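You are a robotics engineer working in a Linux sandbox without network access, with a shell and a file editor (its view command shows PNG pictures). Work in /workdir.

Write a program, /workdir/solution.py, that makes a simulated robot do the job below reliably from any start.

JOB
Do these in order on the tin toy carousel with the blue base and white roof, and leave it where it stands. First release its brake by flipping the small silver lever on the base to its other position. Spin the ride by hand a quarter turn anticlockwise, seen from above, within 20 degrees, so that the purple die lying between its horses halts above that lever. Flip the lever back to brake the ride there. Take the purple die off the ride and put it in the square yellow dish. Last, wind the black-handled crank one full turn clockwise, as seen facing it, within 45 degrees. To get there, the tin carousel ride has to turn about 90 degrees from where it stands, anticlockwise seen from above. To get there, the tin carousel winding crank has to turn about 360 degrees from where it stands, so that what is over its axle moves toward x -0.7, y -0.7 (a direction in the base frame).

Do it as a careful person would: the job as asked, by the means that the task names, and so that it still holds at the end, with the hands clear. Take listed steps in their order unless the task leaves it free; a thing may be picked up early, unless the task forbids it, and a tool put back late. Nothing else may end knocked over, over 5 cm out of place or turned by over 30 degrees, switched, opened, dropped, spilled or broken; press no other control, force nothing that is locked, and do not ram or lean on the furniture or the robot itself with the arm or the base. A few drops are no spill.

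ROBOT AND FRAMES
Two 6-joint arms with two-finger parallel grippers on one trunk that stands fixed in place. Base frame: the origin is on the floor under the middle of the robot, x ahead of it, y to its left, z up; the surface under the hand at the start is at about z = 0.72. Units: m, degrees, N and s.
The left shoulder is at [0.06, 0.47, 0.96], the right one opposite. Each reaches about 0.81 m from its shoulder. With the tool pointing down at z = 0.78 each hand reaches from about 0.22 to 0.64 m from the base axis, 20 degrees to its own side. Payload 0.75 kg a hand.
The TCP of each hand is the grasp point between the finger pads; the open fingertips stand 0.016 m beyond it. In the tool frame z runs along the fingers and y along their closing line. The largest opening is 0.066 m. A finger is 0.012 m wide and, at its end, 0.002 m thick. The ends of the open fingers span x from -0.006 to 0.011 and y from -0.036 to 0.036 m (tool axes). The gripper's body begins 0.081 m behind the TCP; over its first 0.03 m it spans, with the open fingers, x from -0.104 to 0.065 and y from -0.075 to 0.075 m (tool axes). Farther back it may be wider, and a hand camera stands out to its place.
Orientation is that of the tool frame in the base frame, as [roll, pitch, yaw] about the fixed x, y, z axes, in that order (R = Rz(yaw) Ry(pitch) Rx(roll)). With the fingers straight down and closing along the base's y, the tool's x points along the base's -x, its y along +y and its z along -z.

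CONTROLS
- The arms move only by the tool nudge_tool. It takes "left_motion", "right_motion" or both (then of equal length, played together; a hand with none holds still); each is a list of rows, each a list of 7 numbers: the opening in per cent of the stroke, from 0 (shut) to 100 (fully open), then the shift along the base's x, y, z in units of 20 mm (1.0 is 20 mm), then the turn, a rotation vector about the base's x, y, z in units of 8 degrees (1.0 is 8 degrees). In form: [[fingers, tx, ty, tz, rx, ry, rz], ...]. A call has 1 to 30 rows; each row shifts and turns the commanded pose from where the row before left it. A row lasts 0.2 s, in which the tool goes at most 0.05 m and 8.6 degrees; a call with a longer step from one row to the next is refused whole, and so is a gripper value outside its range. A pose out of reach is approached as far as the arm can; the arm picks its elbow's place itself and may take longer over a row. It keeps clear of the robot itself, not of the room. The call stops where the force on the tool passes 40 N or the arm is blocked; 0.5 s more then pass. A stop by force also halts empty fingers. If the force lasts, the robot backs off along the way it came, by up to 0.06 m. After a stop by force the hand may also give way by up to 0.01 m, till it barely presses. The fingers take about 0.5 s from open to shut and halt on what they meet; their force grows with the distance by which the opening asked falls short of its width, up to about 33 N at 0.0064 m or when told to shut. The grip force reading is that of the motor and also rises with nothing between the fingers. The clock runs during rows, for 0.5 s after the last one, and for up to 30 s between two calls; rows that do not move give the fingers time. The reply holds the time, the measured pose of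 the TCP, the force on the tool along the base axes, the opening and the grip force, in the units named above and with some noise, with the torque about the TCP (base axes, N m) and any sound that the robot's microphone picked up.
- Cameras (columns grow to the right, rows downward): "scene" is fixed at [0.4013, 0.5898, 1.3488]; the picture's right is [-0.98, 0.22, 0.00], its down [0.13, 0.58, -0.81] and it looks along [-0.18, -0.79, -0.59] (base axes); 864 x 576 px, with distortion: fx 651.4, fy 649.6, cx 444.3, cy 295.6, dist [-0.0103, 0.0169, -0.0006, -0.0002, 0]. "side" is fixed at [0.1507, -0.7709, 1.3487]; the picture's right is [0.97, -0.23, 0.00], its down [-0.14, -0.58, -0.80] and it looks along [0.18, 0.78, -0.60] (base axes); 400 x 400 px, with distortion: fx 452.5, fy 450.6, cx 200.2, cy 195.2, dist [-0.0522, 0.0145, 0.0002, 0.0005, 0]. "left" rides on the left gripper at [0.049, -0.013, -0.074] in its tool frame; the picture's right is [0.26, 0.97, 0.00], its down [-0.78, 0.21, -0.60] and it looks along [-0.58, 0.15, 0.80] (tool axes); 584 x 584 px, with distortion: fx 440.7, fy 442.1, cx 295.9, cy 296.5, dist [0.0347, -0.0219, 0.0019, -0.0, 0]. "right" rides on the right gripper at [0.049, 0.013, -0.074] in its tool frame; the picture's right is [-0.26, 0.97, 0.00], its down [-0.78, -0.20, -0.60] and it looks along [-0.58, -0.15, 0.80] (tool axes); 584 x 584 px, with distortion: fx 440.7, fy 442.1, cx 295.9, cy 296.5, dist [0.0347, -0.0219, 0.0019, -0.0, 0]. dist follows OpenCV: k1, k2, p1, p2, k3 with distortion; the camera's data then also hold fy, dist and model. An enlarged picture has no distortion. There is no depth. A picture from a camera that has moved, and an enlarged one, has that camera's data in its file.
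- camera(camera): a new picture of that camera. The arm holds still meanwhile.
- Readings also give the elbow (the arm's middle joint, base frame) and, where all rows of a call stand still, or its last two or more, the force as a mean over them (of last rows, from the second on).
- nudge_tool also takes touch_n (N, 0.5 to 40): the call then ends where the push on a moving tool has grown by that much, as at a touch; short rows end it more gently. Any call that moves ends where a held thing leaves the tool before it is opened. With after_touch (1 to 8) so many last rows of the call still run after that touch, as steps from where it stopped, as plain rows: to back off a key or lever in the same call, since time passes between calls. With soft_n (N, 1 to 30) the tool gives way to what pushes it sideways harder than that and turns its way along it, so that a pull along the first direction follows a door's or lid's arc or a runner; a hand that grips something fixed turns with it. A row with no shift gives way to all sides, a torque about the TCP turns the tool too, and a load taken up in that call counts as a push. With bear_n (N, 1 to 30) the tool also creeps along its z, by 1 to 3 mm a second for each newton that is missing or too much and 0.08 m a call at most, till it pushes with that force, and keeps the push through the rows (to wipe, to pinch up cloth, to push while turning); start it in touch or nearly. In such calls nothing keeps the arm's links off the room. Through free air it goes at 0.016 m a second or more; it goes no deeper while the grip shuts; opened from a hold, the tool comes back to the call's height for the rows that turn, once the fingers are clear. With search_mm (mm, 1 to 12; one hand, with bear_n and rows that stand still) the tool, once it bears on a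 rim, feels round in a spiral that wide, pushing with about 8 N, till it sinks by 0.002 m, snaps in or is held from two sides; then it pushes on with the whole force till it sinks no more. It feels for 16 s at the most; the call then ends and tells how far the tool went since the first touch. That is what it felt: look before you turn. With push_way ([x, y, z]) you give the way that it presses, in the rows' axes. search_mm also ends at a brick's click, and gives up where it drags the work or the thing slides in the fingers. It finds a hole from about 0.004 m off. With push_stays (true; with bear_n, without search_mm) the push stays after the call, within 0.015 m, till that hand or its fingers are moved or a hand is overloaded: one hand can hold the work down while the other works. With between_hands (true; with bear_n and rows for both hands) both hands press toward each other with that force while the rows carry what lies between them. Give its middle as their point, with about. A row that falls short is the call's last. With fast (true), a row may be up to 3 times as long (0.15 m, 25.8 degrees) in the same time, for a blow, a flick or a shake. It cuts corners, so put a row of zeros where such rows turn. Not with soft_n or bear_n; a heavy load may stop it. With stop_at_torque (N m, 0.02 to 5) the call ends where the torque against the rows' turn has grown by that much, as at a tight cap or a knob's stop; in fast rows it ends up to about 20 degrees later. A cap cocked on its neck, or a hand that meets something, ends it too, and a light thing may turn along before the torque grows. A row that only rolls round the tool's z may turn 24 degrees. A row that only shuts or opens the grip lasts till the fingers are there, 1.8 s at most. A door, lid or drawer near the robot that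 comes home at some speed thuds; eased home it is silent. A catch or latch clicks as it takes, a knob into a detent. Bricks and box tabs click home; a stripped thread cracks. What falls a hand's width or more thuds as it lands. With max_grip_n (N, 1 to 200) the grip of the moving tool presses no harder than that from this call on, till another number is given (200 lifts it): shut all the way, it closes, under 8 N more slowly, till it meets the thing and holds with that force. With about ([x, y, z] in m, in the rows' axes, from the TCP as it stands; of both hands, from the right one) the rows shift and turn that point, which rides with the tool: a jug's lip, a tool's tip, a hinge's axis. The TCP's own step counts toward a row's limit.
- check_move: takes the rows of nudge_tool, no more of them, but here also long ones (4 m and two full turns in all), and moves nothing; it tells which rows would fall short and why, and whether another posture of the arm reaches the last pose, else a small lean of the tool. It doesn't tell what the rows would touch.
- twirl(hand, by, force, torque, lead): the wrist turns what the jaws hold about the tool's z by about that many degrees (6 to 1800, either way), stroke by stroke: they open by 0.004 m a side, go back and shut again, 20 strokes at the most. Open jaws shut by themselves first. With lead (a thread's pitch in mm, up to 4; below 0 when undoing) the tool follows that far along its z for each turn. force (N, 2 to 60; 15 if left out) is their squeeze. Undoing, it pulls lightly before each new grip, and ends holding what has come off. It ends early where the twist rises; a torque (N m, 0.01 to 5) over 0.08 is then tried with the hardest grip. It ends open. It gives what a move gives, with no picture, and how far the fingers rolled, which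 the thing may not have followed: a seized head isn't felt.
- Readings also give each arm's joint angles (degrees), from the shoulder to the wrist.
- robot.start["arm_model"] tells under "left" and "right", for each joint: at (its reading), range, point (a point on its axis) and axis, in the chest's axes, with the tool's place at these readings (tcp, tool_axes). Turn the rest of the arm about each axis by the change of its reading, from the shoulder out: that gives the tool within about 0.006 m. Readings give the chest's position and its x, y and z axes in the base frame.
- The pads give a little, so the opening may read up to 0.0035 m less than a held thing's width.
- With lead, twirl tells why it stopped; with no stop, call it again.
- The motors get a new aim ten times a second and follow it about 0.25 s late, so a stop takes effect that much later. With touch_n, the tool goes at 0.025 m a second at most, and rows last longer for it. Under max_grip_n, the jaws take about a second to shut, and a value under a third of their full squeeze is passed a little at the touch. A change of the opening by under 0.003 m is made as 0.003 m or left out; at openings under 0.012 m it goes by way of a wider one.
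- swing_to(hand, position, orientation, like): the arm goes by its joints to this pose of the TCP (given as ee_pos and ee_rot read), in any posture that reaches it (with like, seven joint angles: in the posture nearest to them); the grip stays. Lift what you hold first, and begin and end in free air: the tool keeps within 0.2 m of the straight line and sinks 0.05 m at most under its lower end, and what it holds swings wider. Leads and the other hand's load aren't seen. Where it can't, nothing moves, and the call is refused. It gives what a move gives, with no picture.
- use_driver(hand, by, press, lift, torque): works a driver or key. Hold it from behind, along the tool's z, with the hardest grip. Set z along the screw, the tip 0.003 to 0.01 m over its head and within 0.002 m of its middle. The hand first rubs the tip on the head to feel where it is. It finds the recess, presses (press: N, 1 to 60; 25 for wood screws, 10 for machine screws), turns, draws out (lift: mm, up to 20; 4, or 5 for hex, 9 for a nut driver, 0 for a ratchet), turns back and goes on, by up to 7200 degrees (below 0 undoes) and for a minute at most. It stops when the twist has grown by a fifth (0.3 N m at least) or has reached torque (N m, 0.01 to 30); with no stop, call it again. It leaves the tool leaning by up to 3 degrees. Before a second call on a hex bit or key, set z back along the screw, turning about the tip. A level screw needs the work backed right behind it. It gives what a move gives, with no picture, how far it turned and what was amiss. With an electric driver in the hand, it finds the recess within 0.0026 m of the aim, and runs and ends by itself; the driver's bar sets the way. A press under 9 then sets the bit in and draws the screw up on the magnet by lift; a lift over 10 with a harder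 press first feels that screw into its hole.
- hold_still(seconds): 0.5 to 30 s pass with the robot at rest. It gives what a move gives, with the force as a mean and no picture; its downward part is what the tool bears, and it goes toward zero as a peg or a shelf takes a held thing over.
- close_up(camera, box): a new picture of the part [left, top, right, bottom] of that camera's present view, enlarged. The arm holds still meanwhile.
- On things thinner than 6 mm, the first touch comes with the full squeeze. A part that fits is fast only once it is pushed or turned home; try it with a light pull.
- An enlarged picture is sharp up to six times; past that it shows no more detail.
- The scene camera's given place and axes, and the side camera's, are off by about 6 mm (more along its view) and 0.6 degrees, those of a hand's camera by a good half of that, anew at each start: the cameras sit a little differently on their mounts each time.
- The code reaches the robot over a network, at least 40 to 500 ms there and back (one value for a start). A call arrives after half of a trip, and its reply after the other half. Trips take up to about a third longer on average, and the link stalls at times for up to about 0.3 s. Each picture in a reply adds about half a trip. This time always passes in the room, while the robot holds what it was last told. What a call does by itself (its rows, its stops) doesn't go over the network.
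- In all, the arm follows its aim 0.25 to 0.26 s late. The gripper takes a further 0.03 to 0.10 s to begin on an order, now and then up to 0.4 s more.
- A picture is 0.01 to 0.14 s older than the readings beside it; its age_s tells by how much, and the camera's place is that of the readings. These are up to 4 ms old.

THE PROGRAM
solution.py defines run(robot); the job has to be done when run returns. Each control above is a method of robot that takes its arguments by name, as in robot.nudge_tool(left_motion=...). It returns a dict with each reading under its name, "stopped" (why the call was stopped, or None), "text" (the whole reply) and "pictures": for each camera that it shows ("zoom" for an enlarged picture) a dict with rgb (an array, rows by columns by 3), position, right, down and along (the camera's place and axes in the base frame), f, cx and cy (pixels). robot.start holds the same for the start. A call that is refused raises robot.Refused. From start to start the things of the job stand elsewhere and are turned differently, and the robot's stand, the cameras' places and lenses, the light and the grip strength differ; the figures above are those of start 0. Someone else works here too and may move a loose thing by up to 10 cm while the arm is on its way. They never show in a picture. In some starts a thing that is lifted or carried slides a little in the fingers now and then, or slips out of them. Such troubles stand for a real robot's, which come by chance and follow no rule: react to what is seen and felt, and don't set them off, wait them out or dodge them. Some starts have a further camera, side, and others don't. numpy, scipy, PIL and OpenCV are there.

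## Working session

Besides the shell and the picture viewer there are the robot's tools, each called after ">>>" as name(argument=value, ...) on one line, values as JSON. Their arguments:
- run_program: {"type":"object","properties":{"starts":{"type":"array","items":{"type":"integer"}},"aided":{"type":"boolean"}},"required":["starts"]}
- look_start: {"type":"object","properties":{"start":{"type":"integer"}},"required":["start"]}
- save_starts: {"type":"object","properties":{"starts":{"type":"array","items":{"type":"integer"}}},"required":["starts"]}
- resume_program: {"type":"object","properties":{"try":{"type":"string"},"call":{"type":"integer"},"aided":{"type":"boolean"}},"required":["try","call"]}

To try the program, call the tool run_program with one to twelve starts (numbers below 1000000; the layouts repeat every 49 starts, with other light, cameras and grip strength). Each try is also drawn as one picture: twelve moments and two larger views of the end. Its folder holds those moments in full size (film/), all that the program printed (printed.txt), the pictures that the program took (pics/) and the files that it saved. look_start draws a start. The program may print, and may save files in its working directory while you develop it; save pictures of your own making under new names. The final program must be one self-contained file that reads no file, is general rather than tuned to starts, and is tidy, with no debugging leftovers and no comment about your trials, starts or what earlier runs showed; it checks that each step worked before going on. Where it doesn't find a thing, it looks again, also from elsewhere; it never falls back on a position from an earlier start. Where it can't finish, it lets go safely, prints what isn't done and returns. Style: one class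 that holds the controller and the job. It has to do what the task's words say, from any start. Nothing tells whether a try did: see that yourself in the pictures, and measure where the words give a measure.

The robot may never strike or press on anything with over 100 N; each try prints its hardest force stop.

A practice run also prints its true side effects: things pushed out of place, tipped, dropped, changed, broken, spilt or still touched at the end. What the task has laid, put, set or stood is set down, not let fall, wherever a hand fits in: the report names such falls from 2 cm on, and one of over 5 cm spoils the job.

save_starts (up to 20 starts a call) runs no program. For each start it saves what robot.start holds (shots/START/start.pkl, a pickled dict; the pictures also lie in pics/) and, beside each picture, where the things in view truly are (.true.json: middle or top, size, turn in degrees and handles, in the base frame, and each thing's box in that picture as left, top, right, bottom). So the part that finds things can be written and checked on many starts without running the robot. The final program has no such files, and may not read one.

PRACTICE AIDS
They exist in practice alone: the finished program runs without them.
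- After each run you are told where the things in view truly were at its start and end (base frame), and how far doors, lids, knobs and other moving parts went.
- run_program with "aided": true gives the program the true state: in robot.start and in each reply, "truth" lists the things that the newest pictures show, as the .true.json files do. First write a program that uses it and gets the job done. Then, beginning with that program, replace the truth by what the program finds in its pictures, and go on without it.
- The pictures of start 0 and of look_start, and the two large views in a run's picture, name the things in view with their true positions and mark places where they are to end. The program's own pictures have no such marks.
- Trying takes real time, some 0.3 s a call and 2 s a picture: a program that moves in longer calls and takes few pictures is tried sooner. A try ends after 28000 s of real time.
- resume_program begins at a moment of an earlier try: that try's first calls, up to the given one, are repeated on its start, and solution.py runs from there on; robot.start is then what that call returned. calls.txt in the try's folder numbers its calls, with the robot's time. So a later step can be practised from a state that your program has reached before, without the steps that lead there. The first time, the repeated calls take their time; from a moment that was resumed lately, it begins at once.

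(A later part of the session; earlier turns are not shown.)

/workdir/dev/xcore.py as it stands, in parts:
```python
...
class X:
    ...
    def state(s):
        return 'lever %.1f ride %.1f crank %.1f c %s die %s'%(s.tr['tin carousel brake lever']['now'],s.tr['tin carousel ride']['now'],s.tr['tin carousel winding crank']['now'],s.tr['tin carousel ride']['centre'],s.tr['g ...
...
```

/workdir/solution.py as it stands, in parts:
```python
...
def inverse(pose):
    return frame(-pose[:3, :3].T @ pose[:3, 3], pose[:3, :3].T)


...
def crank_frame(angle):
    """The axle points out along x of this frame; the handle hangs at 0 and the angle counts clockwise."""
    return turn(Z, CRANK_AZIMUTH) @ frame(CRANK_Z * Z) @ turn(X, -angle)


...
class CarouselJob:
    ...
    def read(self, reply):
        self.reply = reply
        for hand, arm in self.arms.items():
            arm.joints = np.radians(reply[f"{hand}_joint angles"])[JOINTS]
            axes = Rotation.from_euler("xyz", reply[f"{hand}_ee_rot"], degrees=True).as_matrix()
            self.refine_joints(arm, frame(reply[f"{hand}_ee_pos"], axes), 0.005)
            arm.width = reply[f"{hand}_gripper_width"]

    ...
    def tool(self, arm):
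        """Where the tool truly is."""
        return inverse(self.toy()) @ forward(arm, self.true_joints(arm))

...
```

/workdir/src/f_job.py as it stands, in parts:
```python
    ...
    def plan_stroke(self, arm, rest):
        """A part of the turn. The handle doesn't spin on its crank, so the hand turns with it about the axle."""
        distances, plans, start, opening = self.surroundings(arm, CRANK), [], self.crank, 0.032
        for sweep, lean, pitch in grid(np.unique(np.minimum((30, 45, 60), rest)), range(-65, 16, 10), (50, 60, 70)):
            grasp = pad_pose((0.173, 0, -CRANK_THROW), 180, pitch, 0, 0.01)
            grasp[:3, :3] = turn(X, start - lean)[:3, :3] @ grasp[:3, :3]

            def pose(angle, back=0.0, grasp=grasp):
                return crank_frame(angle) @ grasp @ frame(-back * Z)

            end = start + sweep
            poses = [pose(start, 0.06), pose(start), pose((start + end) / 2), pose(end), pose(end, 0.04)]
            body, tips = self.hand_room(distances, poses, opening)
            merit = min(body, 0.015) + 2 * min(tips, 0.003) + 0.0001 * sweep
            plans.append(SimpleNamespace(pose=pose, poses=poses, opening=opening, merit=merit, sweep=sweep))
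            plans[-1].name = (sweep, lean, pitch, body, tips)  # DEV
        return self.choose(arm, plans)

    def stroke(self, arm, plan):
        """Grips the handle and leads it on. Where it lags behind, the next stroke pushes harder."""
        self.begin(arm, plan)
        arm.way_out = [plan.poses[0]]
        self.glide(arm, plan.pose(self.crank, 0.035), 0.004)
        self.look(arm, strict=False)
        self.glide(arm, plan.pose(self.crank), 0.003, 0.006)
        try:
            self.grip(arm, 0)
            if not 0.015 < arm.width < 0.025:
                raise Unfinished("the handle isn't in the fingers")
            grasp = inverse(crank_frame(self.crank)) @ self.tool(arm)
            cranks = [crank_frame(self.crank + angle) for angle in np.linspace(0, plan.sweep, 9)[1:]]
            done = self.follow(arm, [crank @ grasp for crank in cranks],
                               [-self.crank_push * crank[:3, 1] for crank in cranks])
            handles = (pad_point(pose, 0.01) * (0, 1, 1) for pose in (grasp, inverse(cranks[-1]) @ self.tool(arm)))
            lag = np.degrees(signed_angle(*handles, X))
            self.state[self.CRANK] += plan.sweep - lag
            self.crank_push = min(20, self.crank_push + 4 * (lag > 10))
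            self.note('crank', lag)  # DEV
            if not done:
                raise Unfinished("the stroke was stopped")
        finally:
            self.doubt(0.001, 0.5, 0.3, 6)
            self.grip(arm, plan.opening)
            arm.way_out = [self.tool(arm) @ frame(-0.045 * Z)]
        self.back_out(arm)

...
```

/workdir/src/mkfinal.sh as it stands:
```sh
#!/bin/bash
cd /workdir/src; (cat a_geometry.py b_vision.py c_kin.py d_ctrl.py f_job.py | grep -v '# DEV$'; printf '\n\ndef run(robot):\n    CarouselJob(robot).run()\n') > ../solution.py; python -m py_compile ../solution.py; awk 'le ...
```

```bash
cd /workdir/src; python - <<'E'
s=open('f_job.py').read()
s=s.replace("opening=opening, merit=merit, sweep=sweep))","opening=opening, merit=merit, end=end))")
s=s.replace('''            grasp = inverse(crank_frame(self.crank)) @ self.tool(arm)
            cranks = [crank_frame(self.crank + angle) for angle in np.linspace(0, plan.sweep, 9)[1:]]
''','''            grasp, end = inverse(crank_frame(self.crank)) @ self.tool(arm), max(plan.end, self.crank + 8)
            cranks = [crank_frame(angle) for angle in np.linspace(self.crank, end, 9)[1:]]
''')
s=s.replace("self.state[self.CRANK] += plan.sweep - lag","self.state[self.CRANK] = end - lag")
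assert 'plan.sweep' not in s
open('f_job.py','w').write(s)
E
./mkfinal.sh; cp ../solution.py ../bak/final_v2.py; grep -n -i "dev\|debug\|open(\|pickle\|truth\|note(" ../solution.py; python -m pyflakes ../solution.py 2>/dev/null; sed -n '/^# -* \(the arms\|kinem\)/,/^class Unf/p' ../solution.py | head -175
```

```text
1519 ../solution.py
# ---------------------------------------------------------------- kinematics

def make_arm(start, hand):
    model = start["arm_model"][hand]
    chest = frame(start["chest position"], Rotation.from_matrix(np.array(start["chest axes"]).T).as_matrix())
    axes = np.array(model["axis"])[JOINTS] @ chest[:3, :3].T
    axes /= np.linalg.norm(axes, axis=1, keepdims=True)
    tool = chest @ frame(model["tcp"], Rotation.from_matrix(np.array(model["tool_axes"]).T).as_matrix())
    return SimpleNamespace(hand=hand, zero=np.radians(model["at"])[JOINTS], limits=np.radians(model["range"])[JOINTS],
                           points=apply(chest, np.array(model["point"])[JOINTS]), axes=axes, tool=tool,
                           cross=np.array([np.cross(np.eye(3), axis) for axis in axes]))


def chain(arm, joints):
    """The tool's pose, and a point on each joint's axis and that axis."""
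    angles = (joints - arm.zero)[:, None, None]
    turns = np.eye(3) + np.sin(angles) * arm.cross + (1 - np.cos(angles)) * (arm.cross @ arm.cross)
    rotation, shift, points, axes = np.eye(3), np.zeros(3), [], []
    for point, axis, joint_turn in zip(arm.points, arm.axes, turns):
        points.append(rotation @ point + shift)
        axes.append(rotation @ axis)
        rotation = rotation @ joint_turn
        shift = points[-1] - rotation @ point
    return frame(shift, rotation) @ arm.tool, np.array(points), np.array(axes)


def forward(arm, joints):
    return chain(arm, joints)[0]


def solve(arm, pose, seed):
    """The joints near the seed that give the pose, or None."""
    joints, weights = np.array(seed, float), np.repeat([1, 0.2], 3)
    for _ in range(40):
        tool, points, axes = chain(arm, joints)
        error = step_between(tool, pose) * weights
        if np.linalg.norm(error) < 2e-5:
            inside = (joints > arm.limits[:, 0] + 0.02).all() and (joints < arm.limits[:, 1] - 0.02).all()
            return joints if inside else None
        slopes = np.c_[np.cross(axes, tool[:3, 3] - points), axes].T * weights[:, None]
        step = slopes.T @ np.linalg.solve(slopes @ slopes.T + 1e-6 * np.eye(6), error)
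        joints += step * min(1, 0.3 / np.abs(step).max())
    return None


def straight(start, end, spacing=0.01):
    """Poses along the straight line from start (left out) to end."""
    step = step_between(start, end)
    count = int(max(np.linalg.norm(step[:3]), 0.2 * np.linalg.norm(step[3:])) / spacing) + 1
    return [displaced(start, step * k / count) for k in range(1, count + 1)]


def around(start, end, berth, haste):
    """Poses from start (left out) to end that keep the berth from the z axis and, with haste, sink early."""
    poses = straight(start, end, 0.015)
    for pose, share in zip(poses, np.linspace(0, 1, len(poses) + 1)[1:]):
        radius = np.hypot(*pose[:2, 3])
        least = min(berth, np.hypot(*start[:2, 3]) + 0.3 * share, np.hypot(*end[:2, 3]) + 0.3 * (1 - share))
        pose[:2, 3] *= max(1, least / radius)
        pose[2, 3] = end[2, 3] + (start[2, 3] - end[2, 3]) * (1 - share) ** haste
    return poses


def track(arm, poses, joints):
    """Joints that follow the poses from the given ones on without a jump, or None."""
    path = [joints]
    for pose in poses:
        path.append(solve(arm, pose, path[-1]))
        if path[-1] is None or np.abs(path[-1] - path[-2]).max() > 0.35:
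            return None
    return path[1:]


def postures(arm, pose):
    """The sets of joints, elbow up, that give the pose: one for each way of bending the wrist."""
    wrist = apply(pose @ inverse(arm.tool), arm.points[4])
    joints = np.array([np.radians(azimuth_of(wrist - arm.points[1])) * arm.axes[0, 2], 0.3, 1.7, 0, 0, 0])
    for _ in range(8):
        _, points, axes = chain(arm, joints)
        slopes = np.cross(axes[:3], points[4] - points[:3]).T
        joints[:3] += np.linalg.lstsq(slopes, wrist - points[4], rcond=None)[0].clip(-0.5, 0.5)
    if np.linalg.norm(wrist - points[4]) > 0.002:
        return []
    bend = np.arccos(np.clip(forward(arm, joints)[:3, 2] @ pose[:3, 2], -1, 1))
    found = []
    for way in (1, -1):
        seed = np.r_[joints[:3], 0, way * bend, 0]
        for joint, tool_axis in ((3, 2), (5, 0)):
            tool, _, axes = chain(arm, seed)
            seed[joint] = signed_angle(tool[:3, tool_axis], pose[:3, tool_axis], axes[joint])
        found.append(solve(arm, pose, seed))
    return [joints for joints in found if joints is not None]


def signed_angle(first, second, axis):
    return np.arctan2(np.cross(first, second) @ axis, first @ second - (first @ axis) * (second @ axis))


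# ---------------------------------------------------------------- clearance

def shell(low, high, spacing=0.012):
    """Points on the faces of a box."""
    points = grid(*[np.linspace(a, b, int((b - a) / spacing) + 2) for a, b in zip(low, high)])
    return points[(np.isclose(points, low) | np.isclose(points, high)).any(1)]


HAND_BODY = np.r_[shell((-0.025, -0.075, -0.105), (0.025, 0.075, -0.078)),
                  shell((-0.104, -0.025, -0.125), (-0.025, 0.025, -0.085)),
                  shell((0.025, -0.03, -0.1), (0.066, 0.03, -0.07)),
                  shell((-0.04, -0.035, -0.2), (0.03, 0.035, -0.105), 0.02)]


def finger_points(width):
    """Points on the edges of both fingers."""
    back = np.linspace(0, 0.094, 20)
    xs = [np.interp(back, (0, 0.063), ends) for ends in np.linspace((-0.004, -0.028), (0.01, 0.028), 5)]
    ys = [width / 2 + np.interp(back, (0, 0.063), ends) for ends in ((0, 0), (0.002, 0.0274))]
    return np.concatenate([np.c_[x, side * y, 0.016 - back] for x in xs for y in ys for side in (1, -1)])


def link_points(arm, joints):
    """Points along the middle of the arm from above the elbow to the wrist."""
    points = chain(arm, joints)[1]
    return np.r_[np.linspace(points[1], points[2], 4)[2:], np.linspace(points[2], points[4], 12)]


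def box_distance(points, low, high):
    beyond = np.maximum(np.array(low) - points, points - np.array(high))
    return np.linalg.norm(beyond.clip(0), axis=-1) + beyond.max(-1).clip(None, 0)


def body_distance(points):
    """Distances from the drum, the column and the roof; points in the carousel's frame."""
    section = np.c_[np.hypot(points[:, 0], points[:, 1]), points[:, 2]]
    cone = np.maximum((section - (ROOF_R, 0.2518)) @ (0.46, 0.89), box_distance(section, (-1, ROOF_Z), (ROOF_R, 0.32)))
    return np.min([box_distance(section, (-1, -1), (DRUM_R, RIM_Z)), box_distance(section, (-1, 0.1), (RIM_R, RIM_Z)),
                   box_distance(section, (-1, 0), (DECK_R, DECK_Z)), box_distance(section, (-1, 0), (COLUMN_R, ROOF_Z)),
                   cone], 0)


def shape_distance(points, pose, shape):
    """Distances from the boxes around the solids of a shape at that pose."""
    local = apply(inverse(pose), points)
    return np.min([box_distance(local, corners.min(0), corners.max(0)) for _, corners in shape], 0)


def horse_distance(points, ride):
    """Distances from the horses' stands, poles, legs, bodies and heads; points in the carousel's frame."""
    parts = []
    for azimuth in HORSE_AZIMUTHS:
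        local = apply(inverse(turn(Z, ride + azimuth) @ frame(HORSE_R * X)), points)
        section = np.c_[np.hypot(local[:, 0], local[:, 1]), local[:, 2]]
        parts += [box_distance(section, (-1, 0), (0.021, 0.12)), box_distance(section, (-1, 0), (0.002, ROOF_Z)),
                  box_distance(local, (-0.005, -0.014, 0), (0.005, 0.014, 0.15)) - 0.004,
                  box_distance(local, (0, -0.0165, 0.151), (0, 0.0165, 0.157)) - 0.009,
                  box_distance(local, (-0.007, -0.039, 0.168), (0.007, -0.008, 0.193))]
    return np.min(parts, 0)


class Unfinished(Exception):
```

>>> run_program(starts=[330,1003,2017,31415])

```text
start 330: the program ran to its end; ended at 504 s after 278 calls; force stops 0; side effects: none; picture: runs/040_start330/film.png
truly, at the start (base frame, m): tin carousel brake lever middle [0.38, -0.049, 0.763], turned to -0.0 degrees (shut 0.0, open 50.0); tin carousel ride middle [0.52, -0.05, 0.95], turned to -0.0 degrees (shut 0.0, open 360.0); game die middle [0.537, 0.012, 0.843], turned -99.0 degrees; finished badge dish middle [0.374, -0.354, 0.732], turned 45.0 degrees; tin carousel winding crank middle [0.404, 0.066, 0.744], turned to 0.0 degrees (shut 0.0, open 360.0); tin carousel middle [0.52, -0.05, 0.773], turned -135.0 degrees
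truly, at the end (base frame, m): tin carousel brake lever middle [0.379, -0.048, 0.763], turned to -0.0 degrees (shut 0.0, open 50.0); tin carousel ride middle [0.519, -0.048, 0.95], turned to 86.4 degrees (shut 0.0, open 360.0); game die middle [0.372, -0.356, 0.733], turned -87.0 degrees; finished badge dish middle [0.374, -0.354, 0.732], turned 45.0 degrees; tin carousel winding crank middle [0.401, 0.066, 0.744], turned to 358.3 degrees (shut 0.0, open 360.0); toy truck middle [0.33, -0.61, 0.733], turned -140.0 degrees
truly, parts that move: tin carousel brake lever turns from 0 (shut) to 50 (open) degrees: -0 at the start, -0 to 50 on the way, -0 at the end; tin carousel ride turns from 0 (shut) to 360 (open) degrees: -0 at the start, -2 to 86.7 on the way, 86.4 at the end; tin carousel winding crank turns from 0 (shut) to 360 (open) degrees: 0 at the start, 0 to 358.3 on the way, 358.3 at the end
The job is done.

start 1003: the program ran to its end; ended at 419 s after 258 calls; force stops 0; side effects: none; picture: runs/040_start1003/film.png
truly, at the start (base frame, m): tin carousel brake lever middle [0.38, -0.049, 0.763], turned to -0.0 degrees (shut 0.0, open 50.0); tin carousel ride middle [0.52, -0.05, 0.95], turned to 0.0 degrees (shut 0.0, open 360.0); game die middle [0.517, 0.024, 0.843], turned -147.0 degrees; finished badge dish middle [0.399, -0.378, 0.732], turned -26.0 degrees; tin carousel winding crank middle [0.404, 0.066, 0.744], turned to -0.0 degrees (shut 0.0, open 360.0); tin carousel middle [0.52, -0.05, 0.773], turned -135.0 degrees
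truly, at the end (base frame, m): tin carousel brake lever middle [0.38, -0.049, 0.763], turned to -0.0 degrees (shut 0.0, open 50.0); tin carousel ride middle [0.519, -0.05, 0.95], turned to 88.6 degrees (shut 0.0, open 360.0); game die middle [0.392, -0.374, 0.733], turned -109.0 degrees; finished badge dish middle [0.399, -0.378, 0.732], turned -26.0 degrees; tin carousel winding crank middle [0.402, 0.064, 0.744], turned to 357.8 degrees (shut 0.0, open 360.0); toy truck middle [0.33, -0.61, 0.733], turned -140.0 degrees
truly, parts that move: tin carousel brake lever turns from 0 (shut) to 50 (open) degrees: -0 at the start, -0 to 50 on the way, -0 at the end; tin carousel ride turns from 0 (shut) to 360 (open) degrees: 0 at the start, -1.3 to 88.6 on the way, 88.6 at the end; tin carousel winding crank turns from 0 (shut) to 360 (open) degrees: -0 at the start, -1.1 to 357.8 on the way, 357.8 at the end
The job is done.

start 2017: the program ran to its end; ended at 613 s after 298 calls; force stops 0; side effects: none; picture: runs/040_start2017/film.png
truly, at the start (base frame, m): tin carousel brake lever middle [0.38, -0.099, 0.763], turned to -0.0 degrees (shut 0.0, open 50.0); tin carousel ride middle [0.52, -0.1, 0.95], turned to 0.0 degrees (shut 0.0, open 360.0); game die middle [0.515, -0.035, 0.843], turned 26.0 degrees; finished badge dish middle [0.437, -0.439, 0.732], turned 62.0 degrees; tin carousel winding crank middle [0.404, 0.016, 0.744], turned to -0.0 degrees (shut 0.0, open 360.0); tin carousel middle [0.52, -0.1, 0.773], turned -135.0 degrees
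truly, at the end (base frame, m): tin carousel brake lever middle [0.381, -0.098, 0.763], turned to -0.0 degrees (shut 0.0, open 50.0); tin carousel ride middle [0.521, -0.1, 0.95], turned to 90.0 degrees (shut 0.0, open 360.0); game die middle [0.431, -0.422, 0.733], turned 69.0 degrees; finished badge dish middle [0.437, -0.439, 0.732], turned 62.0 degrees; tin carousel winding crank middle [0.406, 0.017, 0.744], turned to 362.3 degrees (shut 0.0, open 360.0); toy truck middle [0.33, -0.66, 0.733], turned -140.0 degrees
truly, parts that move: tin carousel brake lever turns from 0 (shut) to 50 (open) degrees: -0 at the start, -0 to 50 on the way, -0 at the end; tin carousel ride turns from 0 (shut) to 360 (open) degrees: 0 at the start, -1.1 to 90 on the way, 90 at the end; tin carousel winding crank turns from 0 (shut) to 360 (open) degrees: -0 at the start, -0 to 362.3 on the way, 362.3 at the end
The job is done.

start 31415: the program ran to its end; ended at 465 s after 276 calls; force stops 0; side effects: none; picture: runs/040_start31415/film.png
truly, at the start (base frame, m): tin carousel brake lever middle [0.38, -0.049, 0.763], turned to -0.0 degrees (shut 0.0, open 50.0); tin carousel ride middle [0.52, -0.05, 0.95], turned to 0.0 degrees (shut 0.0, open 360.0); game die middle [0.518, -0.013, 0.843], turned 91.0 degrees; finished badge dish middle [0.552, -0.405, 0.732], turned 178.0 degrees; tin carousel winding crank middle [0.404, 0.066, 0.744], turned to -0.0 degrees (shut 0.0, open 360.0); tin carousel middle [0.52, -0.05, 0.773], turned -135.0 degrees
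truly, at the end (base frame, m): tin carousel brake lever middle [0.38, -0.049, 0.763], turned to -0.0 degrees (shut 0.0, open 50.0); tin carousel ride middle [0.52, -0.05, 0.95], turned to 86.9 degrees (shut 0.0, open 360.0); game die middle [0.547, -0.398, 0.733], turned 160.0 degrees; finished badge dish middle [0.552, -0.405, 0.732], turned 178.0 degrees; tin carousel winding crank middle [0.401, 0.063, 0.744], turned to 354.4 degrees (shut 0.0, open 360.0); toy truck middle [0.33, -0.61, 0.733], turned -140.0 degrees
truly, parts that move: tin carousel brake lever turns from 0 (shut) to 50 (open) degrees: -0 at the start, -0 to 50 on the way, -0 at the end; tin carousel ride turns from 0 (shut) to 360 (open) degrees: 0 at the start, -1.3 to 87 on the way, 86.9 at the end; tin carousel winding crank turns from 0 (shut) to 360 (open) degrees: -0 at the start, -0 to 354.4 on the way, 354.4 at the end
The job is done.
```

>>> run_program(starts=[39,40,41,42,43,44,45,46,47,48])

```text
start 39: the program ran to its end; ended at 465 s after 284 calls; force stops 0; side effects: none; picture: runs/041_start39/film.png
truly, at the start (base frame, m): tin carousel brake lever middle [0.38, 0.001, 0.763], turned to -0.0 degrees (shut 0.0, open 50.0); tin carousel ride middle [0.52, 0.0, 0.95], turned to 0.0 degrees (shut 0.0, open 360.0); game die middle [0.538, 0.042, 0.843], turned -18.0 degrees; finished badge dish middle [0.356, -0.307, 0.732], turned 64.0 degrees; tin carousel winding crank middle [0.404, 0.116, 0.744], turned to -0.0 degrees (shut 0.0, open 360.0); tin carousel middle [0.52, 0.0, 0.773], turned -135.0 degrees
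truly, at the end (base frame, m): tin carousel brake lever middle [0.385, 0.002, 0.763], turned to -0.0 degrees (shut 0.0, open 50.0); tin carousel ride middle [0.524, 0.002, 0.95], turned to 83.4 degrees (shut 0.0, open 360.0); game die middle [0.369, -0.297, 0.733], turned 70.0 degrees; finished badge dish middle [0.356, -0.307, 0.732], turned 64.0 degrees; tin carousel winding crank middle [0.409, 0.118, 0.744], turned to 363.1 degrees (shut 0.0, open 360.0); toy truck middle [0.33, -0.56, 0.733], turned -140.0 degrees; toy robot middle [0.36, -0.72, 0.786], turned -90.0 degrees
truly, parts that move: tin carousel brake lever turns from 0 (shut) to 50 (open) degrees: -0 at the start, -0 to 50 on the way, -0 at the end; tin carousel ride turns from 0 (shut) to 360 (open) degrees: 0 at the start, -1.9 to 88.1 on the way, 83.4 at the end; tin carousel winding crank turns from 0 (shut) to 360 (open) degrees: -0 at the start, -0.5 to 363.1 on the way, 363.1 at the end
Setback in winding the crank: the right hand is held back
The job is done.

start 40: the program ran to its end; ended at 603 s after 297 calls; force stops 0; side effects: none; picture: runs/041_start40/film.png
truly, at the start (base frame, m): tin carousel brake lever middle [0.38, -0.049, 0.763], turned to -0.0 degrees (shut 0.0, open 50.0); tin carousel ride middle [0.52, -0.05, 0.95], turned to -0.0 degrees (shut 0.0, open 360.0); game die middle [0.51, -0.009, 0.843], turned -179.0 degrees; finished badge dish middle [0.308, -0.352, 0.732], turned 132.0 degrees; tin carousel winding crank middle [0.404, 0.066, 0.744], turned to 0.0 degrees (shut 0.0, open 360.0); tin carousel middle [0.52, -0.05, 0.773], turned -135.0 degrees
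truly, at the end (base frame, m): tin carousel brake lever middle [0.38, -0.047, 0.763], turned to -0.0 degrees (shut 0.0, open 50.0); tin carousel ride middle [0.52, -0.049, 0.95], turned to 86.7 degrees (shut 0.0, open 360.0); game die middle [0.315, -0.359, 0.733], turned -150.0 degrees; finished badge dish middle [0.31, -0.351, 0.732], turned 132.0 degrees; tin carousel winding crank middle [0.399, 0.063, 0.745], turned to 346.9 degrees (shut 0.0, open 360.0); toy truck middle [0.33, -0.61, 0.733], turned -140.0 degrees
truly, parts that move: tin carousel brake lever turns from 0 (shut) to 50 (open) degrees: -0 at the start, -0 to 50 on the way, -0 at the end; tin carousel ride turns from 0 (shut) to 360 (open) degrees: -0 at the start, -1.6 to 86.7 on the way, 86.7 at the end; tin carousel winding crank turns from 0 (shut) to 360 (open) degrees: 0 at the start, -2.1 to 346.9 on the way, 346.9 at the end
Setback in putting the die in the dish: the right hand is held back
The job is done.

start 41: the program ran to its end; ended at 471 s after 263 calls; force stops 0; side effects: none; picture: runs/041_start41/film.png
truly, at the start (base frame, m): tin carousel brake lever middle [0.43, -0.049, 0.763], turned to -0.0 degrees (shut 0.0, open 50.0); tin carousel ride middle [0.57, -0.05, 0.95], turned to 0.0 degrees (shut 0.0, open 360.0); game die middle [0.586, -0.014, 0.843], turned -5.0 degrees; finished badge dish middle [0.399, -0.342, 0.732], turned -83.0 degrees; tin carousel winding crank middle [0.454, 0.066, 0.744], turned to -0.0 degrees (shut 0.0, open 360.0); tin carousel middle [0.57, -0.05, 0.773], turned -135.0 degrees
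truly, at the end (base frame, m): tin carousel brake lever middle [0.436, -0.054, 0.763], turned to -0.0 degrees (shut 0.0, open 50.0); tin carousel ride middle [0.576, -0.054, 0.95], turned to 85.7 degrees (shut 0.0, open 360.0); game die middle [0.395, -0.336, 0.733], turned 69.0 degrees; finished badge dish middle [0.399, -0.342, 0.732], turned -83.0 degrees; tin carousel winding crank middle [0.451, 0.053, 0.746], turned to 339.8 degrees (shut 0.0, open 360.0); toy truck middle [0.38, -0.61, 0.733], turned -140.0 degrees
truly, parts that move: tin carousel brake lever turns from 0 (shut) to 50 (open) degrees: -0 at the start, -0 to 50 on the way, -0 at the end; tin carousel ride turns from 0 (shut) to 360 (open) degrees: 0 at the start, -1 to 85.9 on the way, 85.7 at the end; tin carousel winding crank turns from 0 (shut) to 360 (open) degrees: -0 at the start, -1.6 to 339.8 on the way, 339.8 at the end
The job is done.

start 42: the program ran to its end; ended at 512 s after 281 calls; force stops 0; side effects: none; picture: runs/041_start42/film.png
truly, at the start (base frame, m): tin carousel brake lever middle [0.38, 0.001, 0.763], turned to -0.0 degrees (shut 0.0, open 50.0); tin carousel ride middle [0.52, 0.0, 0.95], turned to 0.0 degrees (shut 0.0, open 360.0); game die middle [0.508, 0.092, 0.843], turned 164.0 degrees; finished badge dish middle [0.396, -0.294, 0.732], turned -68.0 degrees; tin carousel winding crank middle [0.404, 0.116, 0.744], turned to -0.0 degrees (shut 0.0, open 360.0); tin carousel middle [0.52, 0.0, 0.773], turned -135.0 degrees
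truly, at the end (base frame, m): tin carousel brake lever middle [0.379, 0.001, 0.763], turned to -0.0 degrees (shut 0.0, open 50.0); tin carousel ride middle [0.519, 0.001, 0.95], turned to 90.5 degrees (shut 0.0, open 360.0); game die middle [0.387, -0.288, 0.733], turned -109.0 degrees; finished badge dish middle [0.396, -0.294, 0.732], turned -68.0 degrees; tin carousel winding crank middle [0.402, 0.116, 0.744], turned to 360.0 degrees (shut 0.0, open 360.0); toy truck middle [0.33, -0.56, 0.733], turned -140.0 degrees
truly, parts that move: tin carousel brake lever turns from 0 (shut) to 50 (open) degrees: -0 at the start, -0 to 50 on the way, -0 at the end; tin carousel ride turns from 0 (shut) to 360 (open) degrees: 0 at the start, -1.2 to 90.6 on the way, 90.5 at the end; tin carousel winding crank turns from 0 (shut) to 360 (open) degrees: -0 at the start, -0 to 360 on the way, 360 at the end
The job is done.

start 43: the program ran to its end; ended at 490 s after 285 calls; force stops 0; side effects: none; picture: runs/041_start43/film.png
truly, at the start (base frame, m): tin carousel brake lever middle [0.38, -0.099, 0.763], turned to -0.0 degrees (shut 0.0, open 50.0); tin carousel ride middle [0.52, -0.1, 0.95], turned to 0.0 degrees (shut 0.0, open 360.0); game die middle [0.521, -0.071, 0.843], turned -91.0 degrees; finished badge dish middle [0.528, -0.43, 0.732], turned 136.0 degrees; tin carousel winding crank middle [0.404, 0.016, 0.744], turned to -0.0 degrees (shut 0.0, open 360.0); tin carousel middle [0.52, -0.1, 0.773], turned -135.0 degrees
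truly, at the end (base frame, m): tin carousel brake lever middle [0.38, -0.099, 0.763], turned to -0.0 degrees (shut 0.0, open 50.0); tin carousel ride middle [0.52, -0.1, 0.95], turned to 90.1 degrees (shut 0.0, open 360.0); game die middle [0.526, -0.418, 0.733], turned -20.0 degrees; finished badge dish middle [0.529, -0.43, 0.732], turned 136.0 degrees; tin carousel winding crank middle [0.4, 0.012, 0.744], turned to 352.3 degrees (shut 0.0, open 360.0); toy truck middle [0.33, -0.66, 0.733], turned -140.0 degrees
truly, parts that move: tin carousel brake lever turns from 0 (shut) to 50 (open) degrees: -0 at the start, -0 to 50 on the way, -0 at the end; tin carousel ride turns from 0 (shut) to 360 (open) degrees: 0 at the start, -1.3 to 90.2 on the way, 90.1 at the end; tin carousel winding crank turns from 0 (shut) to 360 (open) degrees: -0 at the start, -0 to 352.3 on the way, 352.3 at the end
The job is done.

start 44: the program ran to its end; ended at 550 s after 277 calls; force stops 0; side effects: none; picture: runs/041_start44/film.png
truly, at the start (base frame, m): tin carousel brake lever middle [0.43, -0.049, 0.763], turned to -0.0 degrees (shut 0.0, open 50.0); tin carousel ride middle [0.57, -0.05, 0.95], turned to 0.0 degrees (shut 0.0, open 360.0); game die middle [0.578, 0.023, 0.843], turned 90.0 degrees; finished badge dish middle [0.427, -0.382, 0.732], turned -168.0 degrees; tin carousel winding crank middle [0.454, 0.066, 0.744], turned to -0.0 degrees (shut 0.0, open 360.0); tin carousel middle [0.57, -0.05, 0.773], turned -135.0 degrees
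truly, at the end (base frame, m): tin carousel brake lever middle [0.43, -0.049, 0.763], turned to -0.0 degrees (shut 0.0, open 50.0); tin carousel ride middle [0.57, -0.05, 0.95], turned to 89.2 degrees (shut 0.0, open 360.0); game die middle [0.42, -0.377, 0.733], turned 160.0 degrees; finished badge dish middle [0.428, -0.382, 0.732], turned -168.0 degrees; tin carousel winding crank middle [0.452, 0.063, 0.744], turned to 355.3 degrees (shut 0.0, open 360.0); toy truck middle [0.38, -0.61, 0.733], turned -140.0 degrees
truly, parts that move: tin carousel brake lever turns from 0 (shut) to 50 (open) degrees: -0 at the start, -0 to 50 on the way, -0 at the end; tin carousel ride turns from 0 (shut) to 360 (open) degrees: 0 at the start, -1 to 89.2 on the way, 89.2 at the end; tin carousel winding crank turns from 0 (shut) to 360 (open) degrees: -0 at the start, -0 to 355.3 on the way, 355.3 at the end
The job is done.

start 45: the program ran to its end; ended at 477 s after 266 calls; force stops 0; side effects: none; picture: runs/041_start45/film.png
truly, at the start (base frame, m): tin carousel brake lever middle [0.43, -0.049, 0.763], turned to -0.0 degrees (shut 0.0, open 50.0); tin carousel ride middle [0.57, -0.05, 0.95], turned to 0.0 degrees (shut 0.0, open 360.0); game die middle [0.575, 0.054, 0.843], turned 82.0 degrees; finished badge dish middle [0.379, -0.332, 0.732], turned -46.0 degrees; tin carousel winding crank middle [0.454, 0.066, 0.744], turned to -0.0 degrees (shut 0.0, open 360.0); tin carousel middle [0.57, -0.05, 0.773], turned -135.0 degrees
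truly, at the end (base frame, m): tin carousel brake lever middle [0.429, -0.049, 0.763], turned to -0.0 degrees (shut 0.0, open 50.0); tin carousel ride middle [0.569, -0.049, 0.95], turned to 85.8 degrees (shut 0.0, open 360.0); game die middle [0.37, -0.324, 0.733], turned 160.0 degrees; finished badge dish middle [0.379, -0.332, 0.732], turned -46.0 degrees; tin carousel winding crank middle [0.452, 0.065, 0.744], turned to 357.2 degrees (shut 0.0, open 360.0); toy truck middle [0.38, -0.61, 0.733], turned -140.0 degrees
truly, parts that move: tin carousel brake lever turns from 0 (shut) to 50 (open) degrees: -0 at the start, -0 to 50 on the way, -0 at the end; tin carousel ride turns from 0 (shut) to 360 (open) degrees: 0 at the start, -1.4 to 86 on the way, 85.8 at the end; tin carousel winding crank turns from 0 (shut) to 360 (open) degrees: -0 at the start, -0 to 357.2 on the way, 357.2 at the end
The job is done.

start 46: the program ran to its end; ended at 479 s after 276 calls; force stops 0; side effects: none; picture: runs/041_start46/film.png
truly, at the start (base frame, m): tin carousel brake lever middle [0.43, -0.049, 0.763], turned to -0.0 degrees (shut 0.0, open 50.0); tin carousel ride middle [0.57, -0.05, 0.95], turned to 0.0 degrees (shut 0.0, open 360.0); game die middle [0.57, 0.004, 0.843], turned -46.0 degrees; finished badge dish middle [0.508, -0.449, 0.732], turned -121.0 degrees; tin carousel winding crank middle [0.454, 0.066, 0.744], turned to -0.0 degrees (shut 0.0, open 360.0); tin carousel middle [0.57, -0.05, 0.773], turned -135.0 degrees
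truly, at the end (base frame, m): tin carousel brake lever middle [0.43, -0.049, 0.763], turned to -0.0 degrees (shut 0.0, open 50.0); tin carousel ride middle [0.57, -0.05, 0.95], turned to 92.9 degrees (shut 0.0, open 360.0); game die middle [0.501, -0.44, 0.733], turned 13.0 degrees; finished badge dish middle [0.508, -0.449, 0.732], turned -121.0 degrees; tin carousel winding crank middle [0.454, 0.066, 0.744], turned to 359.9 degrees (shut 0.0, open 360.0); toy truck middle [0.38, -0.61, 0.733], turned -140.0 degrees
truly, parts that move: tin carousel brake lever turns from 0 (shut) to 50 (open) degrees: -0 at the start, -0 to 50 on the way, -0 at the end; tin carousel ride turns from 0 (shut) to 360 (open) degrees: 0 at the start, -7.1 to 93 on the way, 92.9 at the end; tin carousel winding crank turns from 0 (shut) to 360 (open) degrees: -0 at the start, -1.6 to 359.9 on the way, 359.9 at the end
The job is done.

start 47: the program ran to its end; ended at 465 s after 249 calls; force stops 0; side effects: none; picture: runs/041_start47/film.png
truly, at the start (base frame, m): tin carousel brake lever middle [0.43, 0.001, 0.763], turned to -0.0 degrees (shut 0.0, open 50.0); tin carousel ride middle [0.57, 0.0, 0.95], turned to 0.0 degrees (shut 0.0, open 360.0); game die middle [0.564, 0.067, 0.843], turned -125.0 degrees; finished badge dish middle [0.461, -0.404, 0.732], turned -71.0 degrees; tin carousel winding crank middle [0.454, 0.116, 0.744], turned to -0.0 degrees (shut 0.0, open 360.0); tin carousel middle [0.57, 0.0, 0.773], turned -135.0 degrees
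truly, at the end (base frame, m): tin carousel brake lever middle [0.429, 0.0, 0.763], turned to -0.0 degrees (shut 0.0, open 50.0); tin carousel ride middle [0.569, 0.001, 0.95], turned to 91.1 degrees (shut 0.0, open 360.0); game die middle [0.454, -0.402, 0.733], turned -20.0 degrees; finished badge dish middle [0.464, -0.404, 0.732], turned -71.0 degrees; tin carousel winding crank middle [0.447, 0.111, 0.745], turned to 348.5 degrees (shut 0.0, open 360.0); toy truck middle [0.38, -0.56, 0.733], turned -140.0 degrees
truly, parts that move: tin carousel brake lever turns from 0 (shut) to 50 (open) degrees: -0 at the start, -0 to 50 on the way, -0 at the end; tin carousel ride turns from 0 (shut) to 360 (open) degrees: 0 at the start, -9.8 to 92 on the way, 91.1 at the end; tin carousel winding crank turns from 0 (shut) to 360 (open) degrees: -0 at the start, -1.5 to 348.5 on the way, 348.5 at the end
The job is done.

start 48: the program ran to its end; ended at 609 s after 318 calls; force stops 0; side effects: none; picture: runs/041_start48/film.png
truly, at the start (base frame, m): tin carousel brake lever middle [0.38, -0.049, 0.763], turned to -0.0 degrees (shut 0.0, open 50.0); tin carousel ride middle [0.52, -0.05, 0.95], turned to -0.0 degrees (shut 0.0, open 360.0); game die middle [0.518, -0.003, 0.843], turned 127.0 degrees; finished badge dish middle [0.363, -0.35, 0.732], turned 27.0 degrees; tin carousel winding crank middle [0.404, 0.066, 0.744], turned to 0.0 degrees (shut 0.0, open 360.0); tin carousel middle [0.52, -0.05, 0.773], turned -135.0 degrees
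truly, at the end (base frame, m): tin carousel brake lever middle [0.381, -0.048, 0.763], turned to -0.0 degrees (shut 0.0, open 50.0); tin carousel ride middle [0.521, -0.049, 0.95], turned to 82.6 degrees (shut 0.0, open 360.0); game die middle [0.367, -0.356, 0.733], turned -171.0 degrees; finished badge dish middle [0.364, -0.349, 0.732], turned 27.0 degrees; tin carousel winding crank middle [0.404, 0.066, 0.744], turned to 359.6 degrees (shut 0.0, open 360.0); toy truck middle [0.33, -0.61, 0.733], turned -140.0 degrees
truly, parts that move: tin carousel brake lever turns from 0 (shut) to 50 (open) degrees: -0 at the start, -0 to 50 on the way, -0 at the end; tin carousel ride turns from 0 (shut) to 360 (open) degrees: -0 at the start, -1 to 86.4 on the way, 82.6 at the end; tin carousel winding crank turns from 0 (shut) to 360 (open) degrees: 0 at the start, -0.3 to 359.6 on the way, 359.6 at the end
Setback in putting the die in the dish: the die isn't to be seen
The job is done.
```

View /workdir/runs/041_start48/film.png

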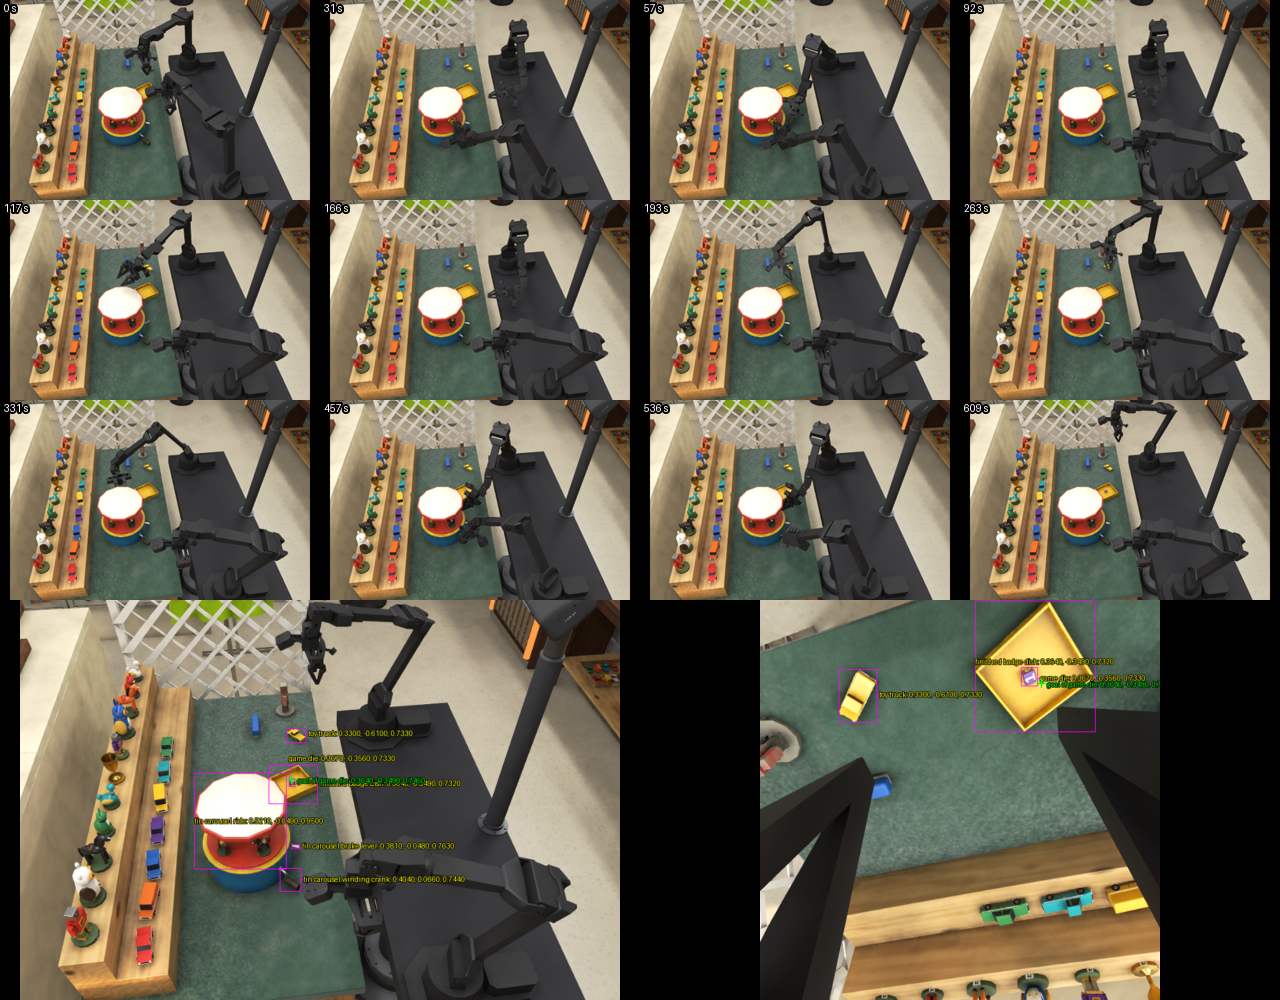

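```bash
cd /workdir/runs; ls 041_start48 041_start48/film; ls 041_start48/pics | grep png | tr '\n' ' '; echo; sed -n 95,175p 041_start48/calls.txt | cut -c1-150; grep -il "thud" 041_start*/calls.txt
```

```text
041_start48:
calls.txt
film
film.png
pics
printed.txt
solution.py

041_start48/film:
00_0s.png
01_31s.png
02_57s.png
03_92s.png
04_117s.png
05_166s.png
06_193s.png
07_263s.png
08_331s.png
09_457s.png
10_536s.png
11_609s.png
000_left.png 000_right.png 000_scene.png 000_side.png 003_scene.png 007_left.png 008_left.png 014_right.png 015_right.png 021_left.png 024_left.png 037_right.png 039_right.png 064_right.png 065_right.png 088_right.png 089_right.png 096_right.png 099_right.png 115_right.png 116_right.png 117_side.png 118_scene.png 121_right.png 125_right.png 126_right.png 127_scene.png 128_side.png 132_right.png 135_right.png 137_right.png 140_right.png 143_right.png 148_left.png 153_left.png 154_left.png 160_right.png 161_right.png 162_scene.png 163_side.png 167_right.png 169_right.png 172_right.png 175_right.png 177_right.png 184_left.png 191_left.png 192_left.png 193_zoom.png 201_right.png 206_right.png 212_right.png 221_right.png 228_right.png 229_zoom.png 234_right.png 235_right.png 242_right.png 245_right.png 256_left.png 266_left.png 276_left.png 286_left.png 298_left.png 308_left.png 319_left.png 329_left.png 338_left.png 354_left.png 355_left.png 362_right.png 363_right.png 
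95 174.1 s swing_to
96 174.5 s camera
97 177.5 s swing_to
98 179.7 s swing_to
99 180.1 s camera
100 181.2 s camera
101 182.1 s camera
102 182.8 s camera
103 185.1 s swing_to
104 187.3 s swing_to
105 189.6 s swing_to
106 189.9 s camera
107 192.8 s swing_to
108 193.2 s camera
109 196.5 s swing_to
110 196.8 s camera
111 199.9 s swing_to
112 201.8 s swing_to
113 202.2 s camera
114 205.2 s swing_to
115 205.5 s camera
116 208.0 s swing_to
117 210.1 s swing_to
118 212.1 s swing_to
119 215.1 s swing_to
120 215.5 s camera
121 218.0 s nudge_tool
122 220.7 s swing_to
123 222.8 s swing_to
124 223.1 s camera
125 224.6 s camera
126 226.9 s swing_to
127 228.7 s swing_to
128 231.0 s swing_to
129 232.9 s swing_to
130 233.3 s camera
131 234.6 s camera
132 235.4 s camera
133 236.1 s camera
134 238.4 s swing_to
135 240.7 s swing_to
136 243.0 s swing_to
137 243.4 s camera
138 246.2 s swing_to
139 246.6 s camera
140 249.7 s swing_to
141 250.1 s camera
142 253.1 s swing_to
143 254.9 s swing_to
144 255.3 s camera
145 258.3 s swing_to
146 258.7 s camera
147 261.1 s swing_to
148 263.2 s swing_to
149 265.2 s swing_to
150 267.8 s swing_to
151 269.6 s swing_to
152 270.0 s camera
153 273.5 s swing_to
154 275.6 s swing_to
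155 277.6 s swing_to
156 279.6 s swing_to
157 281.5 s swing_to
158 281.9 s camera
159 283.3 s camera
160 284.2 s close_up
161 287.1 s swing_to
162 289.5 s swing_to
163 296.1 s nudge_tool
164 298.3 s swing_to
165 300.1 s swing_to
166 301.4 s swing_to
167 301.8 s camera
168 305.5 s nudge_tool
169 307.0 s nudge_tool
170 308.5 s nudge_tool
171 309.9 s nudge_tool
172 310.3 s camera
173 313.3 s nudge_tool
174 314.8 s nudge_tool
175 316.3 s nudge_tool
```

```bash
cd /workdir/dev; python - <<'E'
import cv2,numpy as np
d='/workdir/runs/041_start48/pics/'
ims=[cv2.resize(cv2.imread(d+n+'.png'),(584,584)) for n in ('126_right','161_right','154_left','192_left')]
cv2.imwrite('o.png',np.vstack([np.hstack(ims[:2]),np.hstack(ims[2:])]))
E
```

```text
(no output)
```

View /workdir/dev/o.png

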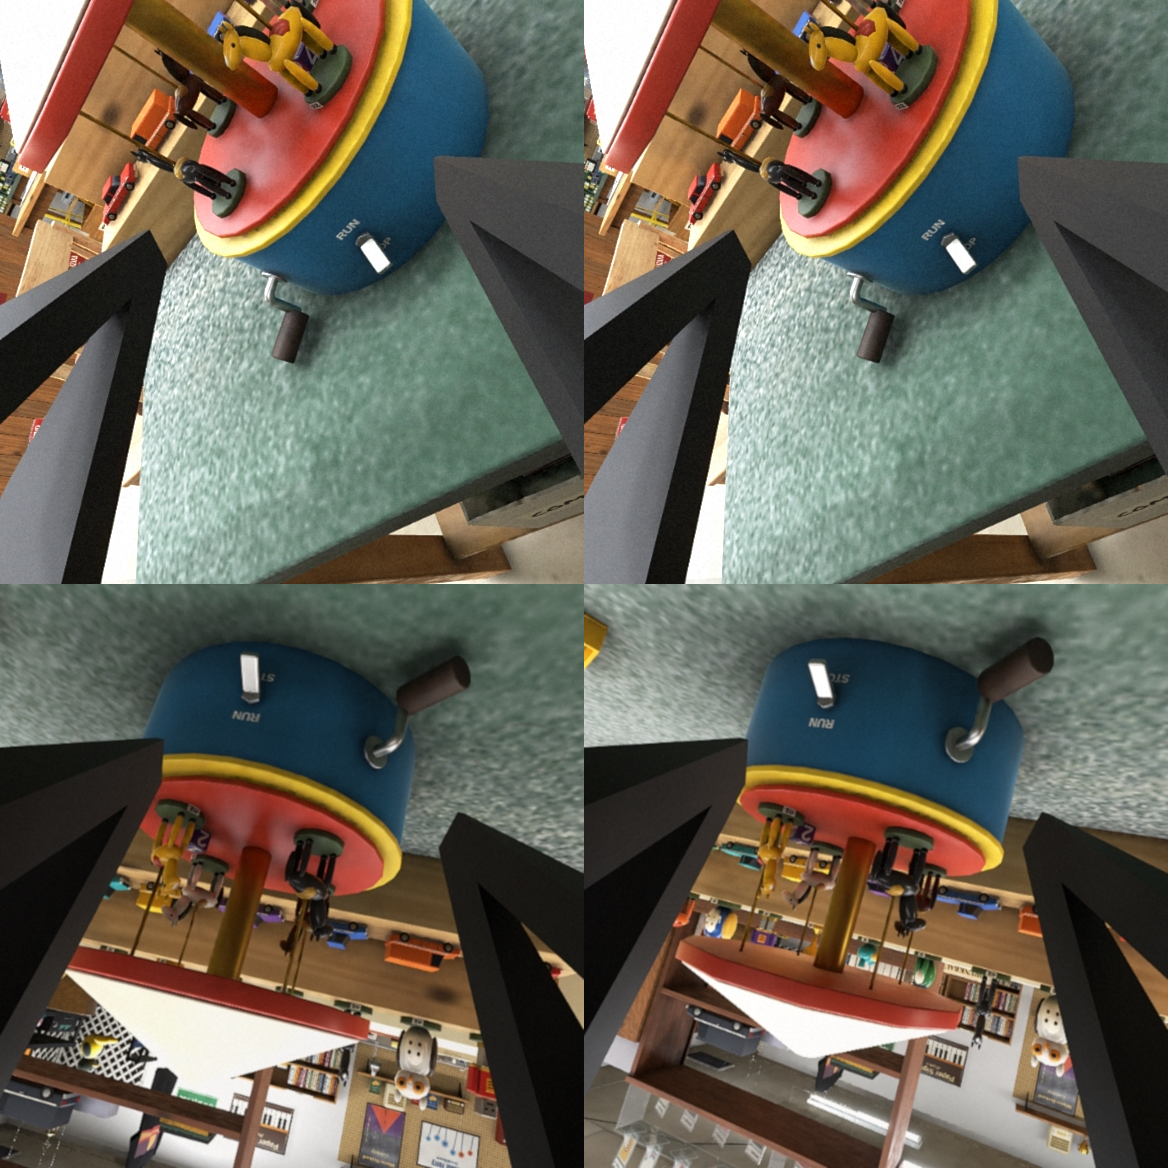

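```bash
cd /workdir/dev; python - <<'E'
import cv2,numpy as np
d='/workdir/runs/041_start48/pics/'
ims=[]
for n in ('008_left','089_right','116_right','126_right','201_right','212_right'):
    im=cv2.resize(cv2.imread(d+n+'.png'),(440,440),interpolation=cv2.INTER_AREA); cv2.putText(im,n,(5,430),0,0.7,(0,255,255),2); ims.append(im)
cv2.imwrite('o.png',np.vstack([np.hstack(ims[:3]),np.hstack(ims[3:])]))
E
```

```text
(no output)
```

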